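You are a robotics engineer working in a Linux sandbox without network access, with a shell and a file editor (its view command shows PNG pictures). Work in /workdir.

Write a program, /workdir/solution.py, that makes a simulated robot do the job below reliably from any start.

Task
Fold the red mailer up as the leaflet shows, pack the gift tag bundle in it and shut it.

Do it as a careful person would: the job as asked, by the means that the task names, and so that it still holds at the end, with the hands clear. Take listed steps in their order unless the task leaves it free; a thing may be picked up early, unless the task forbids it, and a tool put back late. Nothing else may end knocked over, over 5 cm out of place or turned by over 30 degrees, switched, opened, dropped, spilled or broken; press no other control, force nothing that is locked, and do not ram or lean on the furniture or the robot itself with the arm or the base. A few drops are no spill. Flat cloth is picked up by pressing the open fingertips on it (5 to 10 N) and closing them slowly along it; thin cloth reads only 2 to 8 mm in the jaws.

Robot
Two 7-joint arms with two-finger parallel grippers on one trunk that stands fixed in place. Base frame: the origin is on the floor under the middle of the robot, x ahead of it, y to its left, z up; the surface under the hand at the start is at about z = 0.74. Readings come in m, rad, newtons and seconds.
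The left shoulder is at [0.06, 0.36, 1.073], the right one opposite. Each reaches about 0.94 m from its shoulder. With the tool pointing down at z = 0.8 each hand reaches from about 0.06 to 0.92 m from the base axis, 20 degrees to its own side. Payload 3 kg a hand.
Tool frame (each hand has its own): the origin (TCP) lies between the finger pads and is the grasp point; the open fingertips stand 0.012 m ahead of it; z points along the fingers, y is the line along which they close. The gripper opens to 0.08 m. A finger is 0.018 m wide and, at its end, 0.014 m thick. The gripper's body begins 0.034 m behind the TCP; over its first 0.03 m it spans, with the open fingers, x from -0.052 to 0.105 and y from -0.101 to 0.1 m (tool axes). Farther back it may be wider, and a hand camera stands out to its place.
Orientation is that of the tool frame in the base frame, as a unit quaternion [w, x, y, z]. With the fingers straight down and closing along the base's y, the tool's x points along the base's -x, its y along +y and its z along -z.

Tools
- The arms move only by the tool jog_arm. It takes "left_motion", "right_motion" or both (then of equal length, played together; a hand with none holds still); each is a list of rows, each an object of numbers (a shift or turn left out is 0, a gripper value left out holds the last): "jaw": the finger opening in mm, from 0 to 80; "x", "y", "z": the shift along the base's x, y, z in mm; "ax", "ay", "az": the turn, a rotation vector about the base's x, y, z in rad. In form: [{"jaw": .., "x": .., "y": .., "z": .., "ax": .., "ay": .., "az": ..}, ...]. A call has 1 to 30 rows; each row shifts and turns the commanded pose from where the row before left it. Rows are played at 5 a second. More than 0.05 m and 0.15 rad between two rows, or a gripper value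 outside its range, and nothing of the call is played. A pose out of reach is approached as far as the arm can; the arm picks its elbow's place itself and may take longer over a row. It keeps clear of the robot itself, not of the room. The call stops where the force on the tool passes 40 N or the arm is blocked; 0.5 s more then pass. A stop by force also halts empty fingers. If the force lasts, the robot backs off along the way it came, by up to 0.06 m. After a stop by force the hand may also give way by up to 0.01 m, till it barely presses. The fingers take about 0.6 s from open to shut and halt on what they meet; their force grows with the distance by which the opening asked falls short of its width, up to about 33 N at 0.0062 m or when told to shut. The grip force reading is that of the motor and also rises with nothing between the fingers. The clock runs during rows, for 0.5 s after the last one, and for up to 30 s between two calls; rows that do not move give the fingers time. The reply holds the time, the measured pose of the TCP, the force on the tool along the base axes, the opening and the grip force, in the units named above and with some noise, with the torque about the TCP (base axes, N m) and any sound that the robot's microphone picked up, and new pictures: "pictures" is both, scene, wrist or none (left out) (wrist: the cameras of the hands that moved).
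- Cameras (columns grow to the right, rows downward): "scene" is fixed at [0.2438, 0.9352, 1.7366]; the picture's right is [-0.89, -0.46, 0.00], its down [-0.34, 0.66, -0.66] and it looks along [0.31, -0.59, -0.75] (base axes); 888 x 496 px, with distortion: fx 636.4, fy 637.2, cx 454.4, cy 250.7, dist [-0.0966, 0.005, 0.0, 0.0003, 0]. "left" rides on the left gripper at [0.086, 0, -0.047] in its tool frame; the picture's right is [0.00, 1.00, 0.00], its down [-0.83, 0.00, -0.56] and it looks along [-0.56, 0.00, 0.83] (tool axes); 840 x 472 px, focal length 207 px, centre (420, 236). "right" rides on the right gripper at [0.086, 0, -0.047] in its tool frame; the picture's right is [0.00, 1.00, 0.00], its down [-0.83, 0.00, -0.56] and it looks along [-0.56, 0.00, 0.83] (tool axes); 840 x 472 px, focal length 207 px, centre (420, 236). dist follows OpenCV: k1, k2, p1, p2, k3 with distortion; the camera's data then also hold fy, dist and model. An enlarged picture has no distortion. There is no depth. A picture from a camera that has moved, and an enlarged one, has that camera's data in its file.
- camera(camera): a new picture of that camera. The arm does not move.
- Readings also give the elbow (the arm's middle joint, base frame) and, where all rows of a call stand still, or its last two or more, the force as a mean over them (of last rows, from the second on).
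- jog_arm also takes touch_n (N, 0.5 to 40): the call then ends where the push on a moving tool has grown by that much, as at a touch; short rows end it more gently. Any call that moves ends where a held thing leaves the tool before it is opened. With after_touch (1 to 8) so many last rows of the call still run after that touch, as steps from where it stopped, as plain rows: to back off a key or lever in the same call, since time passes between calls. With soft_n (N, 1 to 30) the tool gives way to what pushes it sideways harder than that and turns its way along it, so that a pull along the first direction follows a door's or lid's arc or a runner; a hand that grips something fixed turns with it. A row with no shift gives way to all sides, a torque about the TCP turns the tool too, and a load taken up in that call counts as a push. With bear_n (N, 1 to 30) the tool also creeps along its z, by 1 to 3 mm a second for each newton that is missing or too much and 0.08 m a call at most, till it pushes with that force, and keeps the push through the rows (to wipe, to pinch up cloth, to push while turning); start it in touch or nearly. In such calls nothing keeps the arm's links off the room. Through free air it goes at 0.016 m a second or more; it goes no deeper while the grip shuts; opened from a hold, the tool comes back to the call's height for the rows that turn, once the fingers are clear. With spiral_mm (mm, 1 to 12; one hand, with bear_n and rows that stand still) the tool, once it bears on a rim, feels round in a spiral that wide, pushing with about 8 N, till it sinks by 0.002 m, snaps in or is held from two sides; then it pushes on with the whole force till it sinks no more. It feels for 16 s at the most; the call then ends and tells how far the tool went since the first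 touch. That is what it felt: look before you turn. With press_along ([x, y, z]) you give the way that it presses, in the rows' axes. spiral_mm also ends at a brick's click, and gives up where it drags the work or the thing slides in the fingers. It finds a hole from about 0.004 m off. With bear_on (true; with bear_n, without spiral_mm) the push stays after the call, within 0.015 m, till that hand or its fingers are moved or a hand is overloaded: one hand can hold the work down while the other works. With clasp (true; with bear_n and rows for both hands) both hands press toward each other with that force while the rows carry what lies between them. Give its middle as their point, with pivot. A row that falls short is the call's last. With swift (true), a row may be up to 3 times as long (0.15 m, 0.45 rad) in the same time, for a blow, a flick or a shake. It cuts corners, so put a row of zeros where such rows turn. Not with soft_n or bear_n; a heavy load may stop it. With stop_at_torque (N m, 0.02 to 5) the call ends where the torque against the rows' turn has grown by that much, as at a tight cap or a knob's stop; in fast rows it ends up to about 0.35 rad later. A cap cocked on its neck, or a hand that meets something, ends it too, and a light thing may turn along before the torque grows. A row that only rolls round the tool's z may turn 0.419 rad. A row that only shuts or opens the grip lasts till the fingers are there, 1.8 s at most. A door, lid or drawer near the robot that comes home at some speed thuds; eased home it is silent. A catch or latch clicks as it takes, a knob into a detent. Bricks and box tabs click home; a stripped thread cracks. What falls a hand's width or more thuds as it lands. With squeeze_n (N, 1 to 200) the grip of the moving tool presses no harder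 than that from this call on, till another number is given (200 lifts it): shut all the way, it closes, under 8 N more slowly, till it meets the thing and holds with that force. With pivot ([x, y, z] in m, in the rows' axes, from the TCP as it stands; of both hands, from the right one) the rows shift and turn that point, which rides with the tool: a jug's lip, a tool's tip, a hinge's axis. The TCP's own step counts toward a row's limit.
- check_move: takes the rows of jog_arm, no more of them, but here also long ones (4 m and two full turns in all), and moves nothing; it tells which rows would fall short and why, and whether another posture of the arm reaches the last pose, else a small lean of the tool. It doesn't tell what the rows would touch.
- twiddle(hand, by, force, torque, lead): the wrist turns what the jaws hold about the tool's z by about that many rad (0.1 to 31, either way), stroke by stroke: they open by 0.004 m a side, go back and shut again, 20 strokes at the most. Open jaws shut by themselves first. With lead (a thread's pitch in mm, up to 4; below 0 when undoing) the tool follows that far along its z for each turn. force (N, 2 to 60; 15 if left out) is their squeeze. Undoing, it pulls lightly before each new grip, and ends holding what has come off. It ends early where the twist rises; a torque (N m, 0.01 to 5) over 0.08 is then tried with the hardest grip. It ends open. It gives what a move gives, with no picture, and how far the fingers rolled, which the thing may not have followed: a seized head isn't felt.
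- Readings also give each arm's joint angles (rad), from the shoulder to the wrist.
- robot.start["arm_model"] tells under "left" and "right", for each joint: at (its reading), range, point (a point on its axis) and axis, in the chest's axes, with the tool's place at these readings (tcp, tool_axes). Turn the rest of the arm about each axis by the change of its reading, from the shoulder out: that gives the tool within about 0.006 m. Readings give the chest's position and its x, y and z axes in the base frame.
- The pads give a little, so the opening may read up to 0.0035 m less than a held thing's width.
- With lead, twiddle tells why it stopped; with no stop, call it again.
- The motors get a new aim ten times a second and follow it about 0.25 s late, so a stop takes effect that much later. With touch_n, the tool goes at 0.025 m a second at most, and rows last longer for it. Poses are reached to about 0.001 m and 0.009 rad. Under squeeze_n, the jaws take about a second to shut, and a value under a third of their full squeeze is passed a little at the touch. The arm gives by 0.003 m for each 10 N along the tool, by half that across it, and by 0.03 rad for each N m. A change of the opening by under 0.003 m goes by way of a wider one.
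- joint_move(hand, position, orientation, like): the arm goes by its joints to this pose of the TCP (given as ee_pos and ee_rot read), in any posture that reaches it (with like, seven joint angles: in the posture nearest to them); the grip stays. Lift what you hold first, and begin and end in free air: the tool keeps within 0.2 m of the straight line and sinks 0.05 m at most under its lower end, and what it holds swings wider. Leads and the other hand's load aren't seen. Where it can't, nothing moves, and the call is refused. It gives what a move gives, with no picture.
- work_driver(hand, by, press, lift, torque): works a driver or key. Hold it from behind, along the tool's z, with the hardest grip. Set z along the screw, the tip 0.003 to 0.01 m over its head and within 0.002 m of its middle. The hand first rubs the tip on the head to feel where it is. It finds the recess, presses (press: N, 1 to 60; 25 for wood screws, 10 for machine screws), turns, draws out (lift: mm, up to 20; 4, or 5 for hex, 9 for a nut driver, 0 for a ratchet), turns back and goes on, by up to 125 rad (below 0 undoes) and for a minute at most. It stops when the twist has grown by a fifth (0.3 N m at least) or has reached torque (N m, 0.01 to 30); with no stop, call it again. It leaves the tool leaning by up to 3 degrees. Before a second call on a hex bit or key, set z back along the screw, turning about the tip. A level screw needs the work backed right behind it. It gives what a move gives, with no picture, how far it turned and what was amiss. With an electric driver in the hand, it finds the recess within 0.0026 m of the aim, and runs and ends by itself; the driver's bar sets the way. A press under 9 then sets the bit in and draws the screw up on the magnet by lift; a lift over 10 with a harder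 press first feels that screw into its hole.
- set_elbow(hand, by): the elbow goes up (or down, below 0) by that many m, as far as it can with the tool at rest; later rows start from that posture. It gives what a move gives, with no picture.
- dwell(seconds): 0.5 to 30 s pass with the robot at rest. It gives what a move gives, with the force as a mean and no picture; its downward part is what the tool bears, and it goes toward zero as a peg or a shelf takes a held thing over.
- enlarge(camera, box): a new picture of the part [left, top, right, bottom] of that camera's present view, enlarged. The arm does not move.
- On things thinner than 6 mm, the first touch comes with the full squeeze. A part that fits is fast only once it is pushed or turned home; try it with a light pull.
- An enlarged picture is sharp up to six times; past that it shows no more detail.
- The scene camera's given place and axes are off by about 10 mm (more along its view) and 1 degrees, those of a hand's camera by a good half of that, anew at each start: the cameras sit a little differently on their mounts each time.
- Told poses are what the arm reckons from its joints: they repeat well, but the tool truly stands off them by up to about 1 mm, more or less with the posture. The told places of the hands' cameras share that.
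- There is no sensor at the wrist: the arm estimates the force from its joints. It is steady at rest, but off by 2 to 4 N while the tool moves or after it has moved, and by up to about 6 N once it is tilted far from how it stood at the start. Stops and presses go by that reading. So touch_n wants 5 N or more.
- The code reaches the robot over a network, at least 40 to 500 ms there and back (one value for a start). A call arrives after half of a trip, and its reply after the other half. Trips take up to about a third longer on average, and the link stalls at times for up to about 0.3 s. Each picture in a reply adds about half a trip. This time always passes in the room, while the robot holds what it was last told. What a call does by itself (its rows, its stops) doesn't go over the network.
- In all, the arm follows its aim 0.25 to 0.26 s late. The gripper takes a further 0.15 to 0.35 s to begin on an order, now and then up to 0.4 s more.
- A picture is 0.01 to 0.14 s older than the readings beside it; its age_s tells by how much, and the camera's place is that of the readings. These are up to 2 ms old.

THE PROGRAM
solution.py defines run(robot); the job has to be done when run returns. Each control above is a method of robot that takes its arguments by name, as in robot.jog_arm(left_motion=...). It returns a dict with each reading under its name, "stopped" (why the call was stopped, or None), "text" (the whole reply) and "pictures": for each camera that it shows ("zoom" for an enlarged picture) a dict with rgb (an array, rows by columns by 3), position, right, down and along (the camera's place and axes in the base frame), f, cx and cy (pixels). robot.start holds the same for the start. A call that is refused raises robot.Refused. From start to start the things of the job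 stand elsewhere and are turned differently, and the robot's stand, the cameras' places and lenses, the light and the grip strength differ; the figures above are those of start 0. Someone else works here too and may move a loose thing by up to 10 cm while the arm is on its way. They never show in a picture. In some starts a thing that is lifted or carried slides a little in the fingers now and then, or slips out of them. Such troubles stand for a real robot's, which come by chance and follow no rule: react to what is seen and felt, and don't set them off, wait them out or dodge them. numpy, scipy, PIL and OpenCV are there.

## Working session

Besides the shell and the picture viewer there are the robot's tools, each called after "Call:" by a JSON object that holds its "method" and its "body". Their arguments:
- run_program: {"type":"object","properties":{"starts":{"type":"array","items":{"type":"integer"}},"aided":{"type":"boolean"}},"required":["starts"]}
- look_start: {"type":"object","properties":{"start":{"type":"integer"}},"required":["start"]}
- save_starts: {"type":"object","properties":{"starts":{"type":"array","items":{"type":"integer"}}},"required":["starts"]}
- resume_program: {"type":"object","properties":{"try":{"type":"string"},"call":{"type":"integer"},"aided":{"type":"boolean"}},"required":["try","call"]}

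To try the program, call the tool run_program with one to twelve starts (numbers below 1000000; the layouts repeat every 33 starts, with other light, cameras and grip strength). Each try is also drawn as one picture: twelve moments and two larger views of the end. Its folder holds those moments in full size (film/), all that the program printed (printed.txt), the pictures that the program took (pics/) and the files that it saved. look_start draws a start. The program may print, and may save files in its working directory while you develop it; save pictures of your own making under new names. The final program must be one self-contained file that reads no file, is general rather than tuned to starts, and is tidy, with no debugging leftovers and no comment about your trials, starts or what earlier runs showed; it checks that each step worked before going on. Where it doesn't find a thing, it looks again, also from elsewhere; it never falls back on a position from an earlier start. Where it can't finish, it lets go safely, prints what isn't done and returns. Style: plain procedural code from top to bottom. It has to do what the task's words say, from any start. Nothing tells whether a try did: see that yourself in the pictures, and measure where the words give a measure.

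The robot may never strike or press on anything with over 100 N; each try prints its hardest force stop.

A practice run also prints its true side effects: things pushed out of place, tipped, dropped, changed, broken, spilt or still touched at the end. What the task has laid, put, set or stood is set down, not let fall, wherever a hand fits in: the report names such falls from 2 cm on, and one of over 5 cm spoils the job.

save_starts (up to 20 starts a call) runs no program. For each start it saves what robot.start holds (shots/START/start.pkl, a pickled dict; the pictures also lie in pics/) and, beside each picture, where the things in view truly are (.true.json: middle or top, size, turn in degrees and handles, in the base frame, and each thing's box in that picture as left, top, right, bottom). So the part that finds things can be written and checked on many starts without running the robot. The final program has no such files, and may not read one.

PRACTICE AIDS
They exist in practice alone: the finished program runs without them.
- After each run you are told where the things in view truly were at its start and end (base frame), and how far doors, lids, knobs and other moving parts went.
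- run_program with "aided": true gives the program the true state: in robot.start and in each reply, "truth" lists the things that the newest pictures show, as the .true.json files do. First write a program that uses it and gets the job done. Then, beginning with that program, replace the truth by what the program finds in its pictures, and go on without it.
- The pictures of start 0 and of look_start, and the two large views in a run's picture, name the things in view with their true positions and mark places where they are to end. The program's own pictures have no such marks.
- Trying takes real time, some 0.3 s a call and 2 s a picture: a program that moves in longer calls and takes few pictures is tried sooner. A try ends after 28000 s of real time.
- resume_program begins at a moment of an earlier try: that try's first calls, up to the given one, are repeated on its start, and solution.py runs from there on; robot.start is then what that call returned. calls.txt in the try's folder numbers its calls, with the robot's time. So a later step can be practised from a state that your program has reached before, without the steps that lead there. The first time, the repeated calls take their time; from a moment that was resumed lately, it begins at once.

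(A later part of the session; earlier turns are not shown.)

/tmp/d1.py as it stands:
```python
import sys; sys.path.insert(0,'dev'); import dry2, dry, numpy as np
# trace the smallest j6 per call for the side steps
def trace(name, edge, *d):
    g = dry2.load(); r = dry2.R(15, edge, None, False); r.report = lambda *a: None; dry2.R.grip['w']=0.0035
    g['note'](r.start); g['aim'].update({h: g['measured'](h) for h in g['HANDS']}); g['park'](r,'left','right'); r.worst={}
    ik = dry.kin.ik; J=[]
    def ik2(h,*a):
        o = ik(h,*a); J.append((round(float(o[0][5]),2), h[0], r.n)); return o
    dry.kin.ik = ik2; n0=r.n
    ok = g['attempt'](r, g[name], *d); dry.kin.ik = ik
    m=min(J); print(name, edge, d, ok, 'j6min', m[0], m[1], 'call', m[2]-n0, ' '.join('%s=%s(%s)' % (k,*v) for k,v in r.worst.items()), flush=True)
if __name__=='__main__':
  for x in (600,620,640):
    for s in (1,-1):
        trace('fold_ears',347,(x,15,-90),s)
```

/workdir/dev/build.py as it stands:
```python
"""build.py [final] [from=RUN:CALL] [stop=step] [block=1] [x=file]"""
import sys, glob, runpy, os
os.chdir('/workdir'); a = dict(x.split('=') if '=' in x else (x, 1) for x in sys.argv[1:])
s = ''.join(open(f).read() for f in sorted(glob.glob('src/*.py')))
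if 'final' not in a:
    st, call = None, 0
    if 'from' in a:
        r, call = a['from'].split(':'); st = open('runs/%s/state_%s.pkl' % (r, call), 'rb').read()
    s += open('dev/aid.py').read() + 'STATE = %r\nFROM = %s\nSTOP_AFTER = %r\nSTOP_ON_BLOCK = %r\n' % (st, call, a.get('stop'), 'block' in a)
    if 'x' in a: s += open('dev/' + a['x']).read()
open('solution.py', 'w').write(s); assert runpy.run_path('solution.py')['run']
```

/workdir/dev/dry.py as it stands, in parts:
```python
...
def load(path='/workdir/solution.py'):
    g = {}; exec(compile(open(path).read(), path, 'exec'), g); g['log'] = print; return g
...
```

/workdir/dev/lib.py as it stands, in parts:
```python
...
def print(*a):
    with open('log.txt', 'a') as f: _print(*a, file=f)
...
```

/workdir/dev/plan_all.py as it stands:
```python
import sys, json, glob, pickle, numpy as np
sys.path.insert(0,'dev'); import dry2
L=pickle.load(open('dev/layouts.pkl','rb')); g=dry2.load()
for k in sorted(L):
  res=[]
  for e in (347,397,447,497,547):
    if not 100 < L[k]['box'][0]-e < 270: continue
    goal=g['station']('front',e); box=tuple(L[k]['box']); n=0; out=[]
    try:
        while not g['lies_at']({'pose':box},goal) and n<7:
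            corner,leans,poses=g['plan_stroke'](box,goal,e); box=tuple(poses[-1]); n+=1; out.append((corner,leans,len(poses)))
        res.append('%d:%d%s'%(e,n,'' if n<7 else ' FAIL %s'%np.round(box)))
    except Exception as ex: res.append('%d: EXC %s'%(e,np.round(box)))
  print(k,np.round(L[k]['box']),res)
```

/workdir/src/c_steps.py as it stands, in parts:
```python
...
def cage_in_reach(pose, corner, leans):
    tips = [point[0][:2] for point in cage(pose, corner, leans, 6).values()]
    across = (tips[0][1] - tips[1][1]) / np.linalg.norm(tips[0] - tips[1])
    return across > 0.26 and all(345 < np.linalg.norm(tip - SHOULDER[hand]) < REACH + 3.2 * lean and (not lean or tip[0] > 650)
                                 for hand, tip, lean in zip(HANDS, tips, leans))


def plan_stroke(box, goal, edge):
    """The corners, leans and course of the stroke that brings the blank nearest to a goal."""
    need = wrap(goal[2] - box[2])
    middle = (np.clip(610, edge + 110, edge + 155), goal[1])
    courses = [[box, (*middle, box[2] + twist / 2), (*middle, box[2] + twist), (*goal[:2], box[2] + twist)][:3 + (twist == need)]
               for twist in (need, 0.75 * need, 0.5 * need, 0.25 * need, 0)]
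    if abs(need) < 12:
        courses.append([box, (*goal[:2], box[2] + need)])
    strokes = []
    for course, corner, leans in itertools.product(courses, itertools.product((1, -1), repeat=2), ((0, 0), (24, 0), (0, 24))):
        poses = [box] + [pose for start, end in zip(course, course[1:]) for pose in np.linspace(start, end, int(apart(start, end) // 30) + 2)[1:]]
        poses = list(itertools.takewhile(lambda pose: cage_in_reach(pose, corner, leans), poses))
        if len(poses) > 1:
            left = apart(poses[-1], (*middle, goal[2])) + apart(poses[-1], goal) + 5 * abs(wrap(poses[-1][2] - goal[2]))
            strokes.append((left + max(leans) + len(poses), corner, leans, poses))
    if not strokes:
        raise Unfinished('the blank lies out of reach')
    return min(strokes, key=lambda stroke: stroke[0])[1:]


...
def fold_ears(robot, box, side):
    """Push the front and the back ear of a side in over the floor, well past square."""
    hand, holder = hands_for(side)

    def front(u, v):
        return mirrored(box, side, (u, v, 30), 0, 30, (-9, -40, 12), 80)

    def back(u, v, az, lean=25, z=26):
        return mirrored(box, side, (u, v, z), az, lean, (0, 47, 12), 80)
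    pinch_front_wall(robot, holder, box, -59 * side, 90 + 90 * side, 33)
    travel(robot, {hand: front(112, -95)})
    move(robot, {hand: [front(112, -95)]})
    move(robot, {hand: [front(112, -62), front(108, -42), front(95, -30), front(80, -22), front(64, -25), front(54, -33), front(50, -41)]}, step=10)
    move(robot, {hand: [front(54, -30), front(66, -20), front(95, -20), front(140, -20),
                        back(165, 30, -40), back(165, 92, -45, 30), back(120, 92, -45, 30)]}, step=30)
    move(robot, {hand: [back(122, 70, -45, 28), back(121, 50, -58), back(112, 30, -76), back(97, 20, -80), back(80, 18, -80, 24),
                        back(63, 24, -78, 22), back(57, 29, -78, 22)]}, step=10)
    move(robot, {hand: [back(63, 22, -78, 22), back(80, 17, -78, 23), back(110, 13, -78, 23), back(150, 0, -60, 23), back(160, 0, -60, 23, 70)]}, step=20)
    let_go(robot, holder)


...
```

```bash
cd /workdir && d=$(ls -d runs/058_*25*); echo $d; sed -n 1,60p $d/log.txt | cut -c1-200; sed -n '54,80p' $d/joints.txt; cat $d/printed.txt; python - <<'EOF'
import sys; sys.path.insert(0,'dev'); import kin, dry2, numpy as np
g=dry2.load(); print(kin.LO,kin.HI)
for r in (270,295,320,345):
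    out=[]
    for z in (0,60,120,150,225):
        p,R,_=g['way']((60+r*0.95,360-r*0.31,0),(0,0,z),180,0,g['HEEL'])
        q,err,m=kin.ik('left',p,R); out.append('%d: j4 %.2f j2 %.2f j6 %.2f'%(z,q[3],q[1],q[5]))
    print(r,out)
EOF
```

```text
runs/058_start25
* survey edge 348.8 mount [2.8 4.1 -6.8 -0.1 -0.2 -0.1] #9 t=12 [552.7 117.4 114.1] sh0.99 err[-0.0 0.8 -0.1]  | 
* bundle #11 [713.6 -109.0 84.3] true [713 -109 751 83]
* bundle #13 [712.0 -107.0 -90.0] true [713 -109 751 83]
  move_bundle:7 #14 t=21 R[-270.2 -54.9 33.9] f[-0 -1 -0] |  [-0 1 1] y-0 t0
  move_bundle:8 #15 t=23 R[-270.5 -54.5 8.8] f[0 -1 -1] |  [-0 1 1] y-0 t0
  move_bundle:9 #16 t=25 R[-270.6 -54.4 8.8] f[0 -2 -1] w50.7 |  [-0 1 1] y-0 t0
  move_bundle:14 #19 t=30 R[-272.1 278.1 19.4] f[-0 -0 -2] w50.7 |  [-0 1 1] y-0 t0
  move_bundle:15 #20 t=31 R[-271.8 277.7 9.0] f[0 -1 -1] w50.7 |  [-0 1 1] y-0 t0
  move_bundle:16 #21 t=33 R[-271.7 277.7 8.0] f[1 -0 -1] |  [-0 1 1] y-0 t0
  move_bundle:17 #22 t=35 R[-271.2 277.3 109.7] f[0 -1 -1] |  [-0 1 1] y-0 t0
* bundle #28 [409.8 -245.1 -8.1] true [409 -245 750 -6]
* seen #31 t=51 [552.7 117.5 114.1] sh0.99 err[-0.1 0.9 -0.1]  | 
  slide_blank:10 #33 t=54 L[162.7 -77.1 6.3] f[1 1 -0] w0.0 R[-161.2 77.7 6.5] f[0 -0 -1] w0.0 |  [-0 1 1] y-0 t0
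  slide_blank:11 #34 t=56 L[162.5 -77.2 0.2] f[2 3 6] w0.0 R[-160.8 77.4 0.0] f[-0 -0 0] w0.0 |  [-0 1 1] y-0 t0
  slide_blank:17 #35 t=57 L[162.6 -77.2 1.4] f[0 2 1] w0.0 R[-160.8 77.6 2.3] f[-0 -1 -2] w0.0 |  [-0 1 1] y-0 t0
  slide_blank:17 #36 t=58 L[159.7 -73.8 1.1] f[2 -0 -1] w0.0 R[-158.0 74.2 0.1] f[1 0 -2] w0.0 |  [-0 1 1] y-0 t0
  slide_blank:17 #37 t=59 L[155.6 -69.9 1.0] f[3 -0 -2] w0.0 R[-154.1 70.7 1.0] f[-1 -1 -1] w0.0 |  [-0 1 1] y-0 t0
  slide_blank:17 #38 t=60 L[151.9 -66.1 1.2] f[2 1 -1] w0.0 R[-150.4 67.2 1.0] f[0 -1 -1] w0.0 |  [-0 1 1] y-0 t0
  slide_blank:17 #39 t=61 L[166.1 -43.8 0.4] f[1 1 3] w0.0 R[-153.1 50.2 0.3] f[2 1 -1] w0.0 |  [4 2 1] y7 t0
  slide_blank:17 #40 t=63 L[176.4 -19.5 0.9] f[1 1 -0] w0.0 R[-151.9 31.1 0.5] f[0 -1 -2] w0.0 |  [10 5 1] y15 t0
  slide_blank:17 #41 t=64 L[184.4 5.0 0.6] f[1 -1 -1] w0.0 R[-147.5 11.8 1.2] f[1 -1 -1] w0.0 |  [16 7 1] y22 t0
  slide_blank:17 #42 t=66 L[188.9 29.4 1.2] f[1 -1 -2] w0.0 R[-140.0 -6.8 0.3] f[1 -1 -2] w0.0 |  [21 10 1] y30 t0
  slide_blank:17 #43 t=67 L[190.3 54.0 1.1] f[3 1 1] w0.0 R[-129.3 -25.9 0.6] f[-0 -0 -1] w0.0 |  [28 11 1] y38 t0
  slide_blank:17 #44 t=69 L[188.0 77.4 0.4] f[1 1 1] w0.0 R[-115.8 -44.5 1.0] f[0 -1 -1] w0.0 |  [34 13 1] y46 t0
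  slide_blank:17 #45 t=70 L[182.7 99.0 1.0] f[1 1 -1] w0.0 R[-98.0 -60.9 0.5] f[0 0 -2] w0.0 |  [41 17 1] y54 t0
  slide_blank:17 #46 t=72 L[174.4 119.4 0.9] f[3 0 2] w0.0 R[-78.4 -75.1 0.4] f[-0 -1 -1] w0.0 |  [48 19 1] y62 t0
  slide_blank:17 #47 t=73 L[166.4 138.5 1.1] f[1 -1 -1] w0.0 R[-58.2 -89.7 1.1] f[-0 0 -2] w0.0 |  [55 21 1] y70 t0
  slide_blank:19 #48 t=74 L[172.2 141.3 5.6] f[2 -0 -2] w0.0 R[-64.2 -92.2 5.9] f[1 -2 -2] w0.0 |  [55 21 1] y70 t0
* seen #54 t=89 [511.2 158.4 -176.0] sh1.00 err[0.2 -0.6 0.0]  | 
  slide_blank:10 #56 t=93 L[-154.7 -77.3 7.0] f[2 1 -0] w0.0 R[156.0 76.8 5.3] f[-0 -1 -1] w0.0 |  [0 -1 1] y0 t0
  slide_blank:11 #57 t=95 L[-154.2 -77.5 0.4] f[4 0 4] w0.0 R[155.9 76.5 0.1] f[1 1 4] w0.0 |  [0 -1 1] y0 t0
  slide_blank:17 #58 t=96 L[-154.2 -77.6 2.2] f[1 -0 -2] w0.0 R[155.8 76.6 1.0] f[-0 -2 -0] w0.0 |  [0 -1 1] y0 t0
  slide_blank:17 #59 t=97 L[-151.6 -74.8 1.1] f[1 -1 -0] w0.0 R[153.1 73.9 1.1] f[0 -1 0] w0.0 |  [0 -1 1] y0 t0
  slide_blank:17 #60 t=97 L[-147.5 -71.1 1.3] f[0 -0 2] w0.0 R[148.9 70.2 1.2] f[-0 1 -1] w0.0 |  [0 -1 1] y0 t0
  slide_blank:17 #61 t=98 L[-144.2 -67.0 1.3] f[0 -2 2] w0.0 R[145.4 66.7 0.3] f[0 -1 -0] w0.0 |  [0 0 1] y0 t0
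  slide_blank:17 #62 t=100 L[-132.5 -89.8 0.9] f[-0 2 -2] w0.0 R[136.7 88.2 1.1] f[-1 -1 -0] w0.0 |  [2 0 1] y6 t0
  slide_blank:17 #63 t=102 L[-117.5 -111.1 0.8] f[0 -2 1] w0.0 R[124.8 108.0 0.7] f[-1 -1 -1] w0.0 |  [3 0 1] y15 t0
  slide_blank:17 #64 t=103 L[-99.0 -129.3 1.1] f[1 -0 -1] w0.0 R[109.6 125.1 0.7] f[0 -1 -1] w0.0 |  [4 0 1] y24 t0
  slide_blank:17 #65 t=105 L[-78.4 -144.5 1.3] f[-0 1 -1] w0.0 R[90.9 139.8 0.4] f[1 -1 -1] w0.0 |  [4 0 1] y33 t0
  slide_blank:17 #66 t=106 L[-55.3 -155.7 1.2] f[-1 0 -0] w0.0 R[71.0 150.7 0.6] f[-0 -0 -1] w0.0 |  [4 1 1] y41 t0
  slide_blank:17 #67 t=108 L[-32.6 -164.3 1.5] f[-1 -1 0] w0.0 R[48.2 157.9 0.8] f[-0 -1 -1] w0.0 |  [3 0 1] y50 t0
  slide_blank:17 #68 t=109 L[-9.1 -167.2 0.9] f[-0 -2 1] w0.0 R[23.6 161.5 0.7] f[-1 -1 -1] w0.0 |  [2 0 1] y59 t0
  slide_blank:17 #69 t=110 L[14.8 -167.0 1.4] f[1 -1 2] w0.0 R[1.0 161.4 0.8] f[-0 0 -1] w0.0 |  [1 -1 1] y67 t0
  slide_blank:17 #70 t=112 L[38.3 -162.9 1.2] f[-0 -3 -0] w0.0 R[-22.8 157.0 1.1] f[-1 -0 -0] w0.0 |  [1 -2 1] y76 t0
  slide_blank:17 #71 t=113 L[59.8 -156.4 1.0] f[-1 -4 0] w0.0 R[-44.8 150.7 0.5] f[-2 1 -1] w0.0 |  [1 -4 1] y84 t0
  slide_blank:17 #72 t=115 L[83.9 -157.2 0.6] f[0 -3 -1] w0.0 R[-20.3 149.0 1.0] f[-1 1 -2] w0.0 |  [25 -5 1] y84 t0
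  slide_blank:17 #73 t=116 L[108.2 -159.0 0.9] f[1 -3 0] w0.0 R[3.3 146.9 0.7] f[-1 2 -0] w0.0 |  [49 -7 1] y85 t0
  slide_blank:17 #74 t=118 L[131.9 -160.8 1.4] f[-1 -4 1] w0.0 R[26.6 145.1 0.6] f[-2 3 -1] w0.0 |  [73 -9 1] y85 t0
  slide_blank:17 #75 t=120 L[155.8 -162.6 1.1] f[2 -4 -1] w0.0 R[51.3 143.7 0.6] f[-2 3 -0] w0.0 |  [97 -10 1] y84 t0
  slide_blank:19 #76 t=120 L[159.5 -166.5 6.4] f[1 1 -1] w0.0 R[47.8 147.9 4.9] f[-0 -1 -1] w0.0 | lfe=1 [97 -10 1] y85 t0
*  > left hand out of reach, approached as far as the arm can: row 3 (row 3: joint 4 at its end (1 is at the shoulder); short by 0.013 m and 0.0 rad)
  back_out:7 #78 t=123 L[159.1 -166.3 46.5] f[1 -1 1] w0.0 R[47.6 148.1 56.2] f[-1 0 -1] w0.0 | lfe=1 [97 -10 1] y85 t0
*  > left hand out of reach, approached as far as the arm can: row 1 (row 1: joint 4 at its end (1 is at the shoulder); short by 0.008 m and 0.0 rad)
  back_out:7 #79 t=125 L[159.2 -166.6 46.1] f[1 0 2] w0.0 R[47.5 147.2 106.0] f[-1 -1 -1] w0.0 | lfe=1 [97 -10 1] y85 t0
*  > left hand out of reach, approached as far as the arm can: row 2 (row 2: joint 4 at its end (1 is at the shoulder); short by 0.008 m and 0.0 rad)
  back_out:7 #81 t=126 L[159.4 -167.0 47.6] f[2 -1 -0] w0.0 R[46.9 147.1 118.0] f[-0 -1 -2] w0.0 | lfe=1 [97 -10 1] y85 t0
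*  > left hand out of reach, approached as far as the arm can: row 1 (row 1: joint 4 at its end (1 is at the shoulder); short by 0.01 m and 0.0 rad)
  back_out:7 #82 t=128 L[159.3 -166.9 47.6] f[1 -1 0] w0.0 R[47.4 146.9 168.6] f[-0 -1 -1] w0.0 | lfe=1 [97 -10 1] y85 t0
54 jog_arm travel [-0.27, 0.19, -0.01, 2.09, 0.01, 0.86, -1.07] [-0.01, 0.19, 0.06, 2.1, -0.01, 0.86, -0.73]
55 jog_arm travel [0.15, 0.42, 0.04, 1.99, -0.03, 0.74, 0.21] [0.58, 0.24, 0.38, 2.3, -0.16, 0.63, 1.08]
56 jog_arm slide_blank [0.15, 0.7, 0.03, 1.94, -0.04, 0.5, 0.21] [0.69, 0.56, 0.23, 2.25, -0.35, 0.37, 1.21]
57 jog_arm slide_blank [0.16, 0.71, 0.03, 1.94, -0.04, 0.49, 0.21] [0.7, 0.58, 0.22, 2.24, -0.36, 0.35, 1.22]
58 jog_arm slide_blank [0.16, 0.7, 0.03, 1.94, -0.04, 0.49, 0.21] [0.7, 0.58, 0.22, 2.24, -0.35, 0.36, 1.22]
59 jog_arm slide_blank [0.16, 0.7, 0.03, 1.95, -0.04, 0.49, 0.22] [0.7, 0.58, 0.22, 2.23, -0.35, 0.36, 1.21]
60 jog_arm slide_blank [0.17, 0.7, 0.03, 1.96, -0.04, 0.48, 0.23] [0.7, 0.59, 0.22, 2.21, -0.35, 0.38, 1.21]
61 jog_arm slide_blank [0.18, 0.7, 0.03, 1.97, -0.04, 0.48, 0.24] [0.7, 0.6, 0.22, 2.19, -0.35, 0.38, 1.2]
62 jog_arm slide_blank [0.14, 0.66, 0.03, 2.04, -0.04, 0.44, 0.2] [0.66, 0.58, 0.22, 2.23, -0.35, 0.36, 1.17]
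63 jog_arm slide_blank [0.11, 0.63, 0.03, 2.11, -0.04, 0.4, 0.18] [0.62, 0.57, 0.21, 2.26, -0.35, 0.35, 1.13]
64 jog_arm slide_blank [0.09, 0.59, 0.03, 2.19, -0.04, 0.36, 0.15] [0.58, 0.57, 0.21, 2.26, -0.35, 0.35, 1.08]
65 jog_arm slide_blank [0.07, 0.55, 0.03, 2.27, -0.04, 0.32, 0.13] [0.54, 0.57, 0.21, 2.25, -0.34, 0.35, 1.03]
66 jog_arm slide_blank [0.05, 0.51, 0.02, 2.36, -0.04, 0.27, 0.12] [0.5, 0.59, 0.21, 2.22, -0.34, 0.37, 0.99]
67 jog_arm slide_blank [0.04, 0.48, 0.02, 2.44, -0.04, 0.23, 0.11] [0.47, 0.61, 0.21, 2.17, -0.33, 0.39, 0.94]
68 jog_arm slide_blank [0.04, 0.45, 0.02, 2.51, -0.05, 0.18, 0.11] [0.44, 0.64, 0.21, 2.11, -0.32, 0.43, 0.9]
69 jog_arm slide_blank [0.06, 0.42, 0.02, 2.59, -0.05, 0.14, 0.12] [0.43, 0.68, 0.21, 2.04, -0.31, 0.46, 0.87]
70 jog_arm slide_blank [0.08, 0.39, 0.01, 2.66, -0.05, 0.1, 0.14] [0.42, 0.72, 0.22, 1.95, -0.3, 0.51, 0.84]
71 jog_arm slide_blank [0.11, 0.37, 0.0, 2.71, -0.04, 0.06, 0.16] [0.42, 0.76, 0.22, 1.86, -0.29, 0.56, 0.82]
72 jog_arm slide_blank [0.13, 0.34, 0.0, 2.78, -0.04, 0.02, 0.17] [0.44, 0.72, 0.21, 1.94, -0.3, 0.52, 0.86]
73 jog_arm slide_blank [0.14, 0.32, -0.0, 2.85, -0.04, -0.03, 0.18] [0.46, 0.69, 0.21, 2.01, -0.3, 0.48, 0.89]
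74 jog_arm slide_blank [0.17, 0.3, -0.01, 2.92, -0.04, -0.08, 0.19] [0.48, 0.65, 0.2, 2.08, -0.31, 0.44, 0.92]
75 jog_arm slide_blank [0.18, 0.29, -0.01, 2.98, -0.03, -0.13, 0.19] [0.5, 0.62, 0.2, 2.15, -0.31, 0.4, 0.96]
76 jog_arm slide_blank [0.17, 0.26, -0.01, 3.0, -0.03, -0.12, 0.19] [0.49, 0.61, 0.21, 2.15, -0.31, 0.41, 0.94]
77 jog_arm travel [-0.31, 0.07, 0.34, 3.03, -0.46, 0.05, 0.48] [0.45, 0.48, 0.26, 2.19, -0.26, 0.5, 0.91]
78 jog_arm back_out [-0.5, 0.06, 0.51, 3.03, -0.49, 0.06, 0.5] [0.45, 0.48, 0.26, 2.19, -0.26, 0.5, 0.91]
79 jog_arm back_out [-0.49, 0.06, 0.5, 3.03, -0.49, 0.06, 0.5] [0.42, 0.37, 0.3, 2.2, -0.2, 0.6, 0.86]
80 jog_arm travel [-0.61, 0.06, 0.62, 3.03, -0.5, 0.07, 0.5] [0.42, 0.35, 0.3, 2.2, -0.18, 0.62, 0.85]
Not done: folding, packing, shutting (an arm was blocked).
[-3. -2. -3.  0. -3. -1. -4.] [3. 2. 3. 3. 3. 3. 2.]
270 ['0: j4 3.00 j2 0.30 j6 -0.16', '60: j4 3.08 j2 -0.04 j6 0.10', '120: j4 3.10 j2 -0.38 j6 0.42', '150: j4 3.09 j2 -0.52 j6 0.57', '225: j4 3.01 j2 -0.78 j6 0.91']
295 ['0: j4 2.92 j2 0.31 j6 -0.10', '60: j4 3.01 j2 0.00 j6 0.13', '120: j4 3.03 j2 -0.29 j6 0.41', '150: j4 3.02 j2 -0.42 j6 0.54', '225: j4 2.95 j2 -0.66 j6 0.86']
320 ['0: j4 2.86 j2 0.32 j6 -0.05', '60: j4 2.93 j2 0.05 j6 0.16', '120: j4 2.95 j2 -0.22 j6 0.41', '150: j4 2.94 j2 -0.33 j6 0.53', '225: j4 2.88 j2 -0.56 j6 0.82']
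345 ['0: j4 2.80 j2 0.34 j6 -0.00', '60: j4 2.86 j2 0.09 j6 0.19', '120: j4 2.87 j2 -0.15 j6 0.41', '150: j4 2.87 j2 -0.25 j6 0.53', '225: j4 2.81 j2 -0.47 j6 0.80']
```

```bash
cd /workdir && sed -i 's/all(345 < np.linalg.norm(tip - SHOULDER/all(315 < np.linalg.norm(tip - SHOULDER/' src/c_steps.py && sed -i 's/left = apart(poses\[-1\], (\*middle, goal\[2\])) + apart(poses\[-1\], goal)/left = 0.7 * apart(poses[-1], (*middle, goal[2])) + apart(poses[-1], goal)/' src/c_steps.py && grep -n '0.7 \* apart\|315 <' src/c_steps.py && python dev/plan_all.py | grep -c . && python dev/plan_all.py
```

```text
24:    return across > 0.26 and all(315 < np.linalg.norm(tip - SHOULDER[hand]) < REACH + 3.2 * lean and (not lean or tip[0] > 650)
41:            left = 0.7 * apart(poses[-1], (*middle, goal[2])) + apart(poses[-1], goal) + 5 * abs(wrap(poses[-1][2] - goal[2]))
33
0 [653. 206.  -4.] ['397:2', '447:3', '497:3', '547:3']
1 [579. 161. -94.] ['347:1', '397:1', '447:1']
2 [529. 229.  25.] ['347:2', '397:2']
3 [590. -23. -94.] ['347:1', '397:1', '447:1']
4 [ 604.  182. -116.] ['347:1', '397:1', '447:1', '497:1']
5 [660. 120. -70.] ['397:1', '447:1', '497:1', '547:1']
6 [650.  33. -12.] ['397:2', '447:2', '497:2', '547:2']
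7 [594. -28. -93.] ['347:1', '397:1', '447:1']
8 [ 620.  -23. -125.] ['397:1', '447:1', '497:1']
9 [583. 178. -28.] ['347:1', '397:1', '447:1']
10 [667.  -9.   7.] ['397:2', '447:2', '497:2', '547:2']
11 [525. -88. -20.] ['347:1', '397:1']
12 [587. 108. -43.] ['347:1', '397:1', '447:1']
13 [ 554.   76. -118.] ['347:1', '397:1', '447:1']
14 [534. 185. -87.] ['347:1', '397:1']
15 [595.  52. -17.] ['347:1', '397:1', '447:1']
16 [598.  52. -79.] ['347:1', '397:1', '447:1', '497:1']
17 [654.  69. -44.] ['397:1', '447:1', '497:1', '547:1']
18 [670. 179. -34.] ['447:2', '497:2', '547:2']
19 [594.   8. -14.] ['347:1', '397:1', '447:1']
20 [618. -87. -16.] ['397:1', '447:1', '497:1']
21 [689. 185. -30.] ['447:2', '497:2', '547:2']
22 [586.  67.  68.] ['347:2', '397:2', '447:3']
23 [644.  -4. -49.] ['397:1', '447:1', '497:1']
24 [675.   6.  16.] ['447:3', '497:3', '547:3']
25 [552. 117. 114.] ['347:3', '397:2', '447:3']
26 [586. 178.   8.] ['347:2', '397:2', '447:2']
27 [623.  -2. -93.] ['397:1', '447:1', '497:1']
28 [621. 175. -87.] ['397:1', '447:1', '497:1']
29 [610.  27. -78.] ['347:1', '397:1', '447:1', '497:1']
30 [ 633.  128. -161.] ['397:1', '447:1', '497:1']
31 [ 538.   59. -108.] ['347:1', '397:1']
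32 [707. 117.  25.] ['447:3', '497:3', '547:3']
```

```bash
cd /workdir && sed -i 's/back(165, 30, -40), back(165, 92, -45, 30)/back(165, 30, -40, 22), back(165, 92, -45, 30)/' src/c_steps.py && timeout 400 python /tmp/d1.py; python dev/build.py
```

```text
fold_ears 347 ((600, 15, -90), 1) True j6min -0.03 r call 8 arms=44(wrist/wrist) table=25(l cam/table) joint=0.49(r j4) reach=0()
fold_ears 347 ((600, 15, -90), -1) True j6min -0.07 l call 8 arms=50(body/block) table=25(r cam/table) joint=0.45(l j4) reach=0()
fold_ears 347 ((620, 15, -90), 1) True j6min 0.01 r call 8 arms=49(wrist/wrist) table=19(r f-/leaflet) joint=0.54(r j4) reach=0()
fold_ears 347 ((620, 15, -90), -1) True j6min -0.02 l call 8 arms=50(body/block) table=19(l f+/leaflet) joint=0.51(l j4) reach=0()
fold_ears 347 ((640, 15, -90), 1) True j6min 0.05 r call 8 arms=50(block/body) table=2(r f-/leaflet) joint=0.6(r j4) reach=0()
fold_ears 347 ((640, 15, -90), -1) True j6min 0.02 l call 8 arms=50(body/block) table=2(l f+/leaflet) joint=0.56(l j4) reach=0()
```

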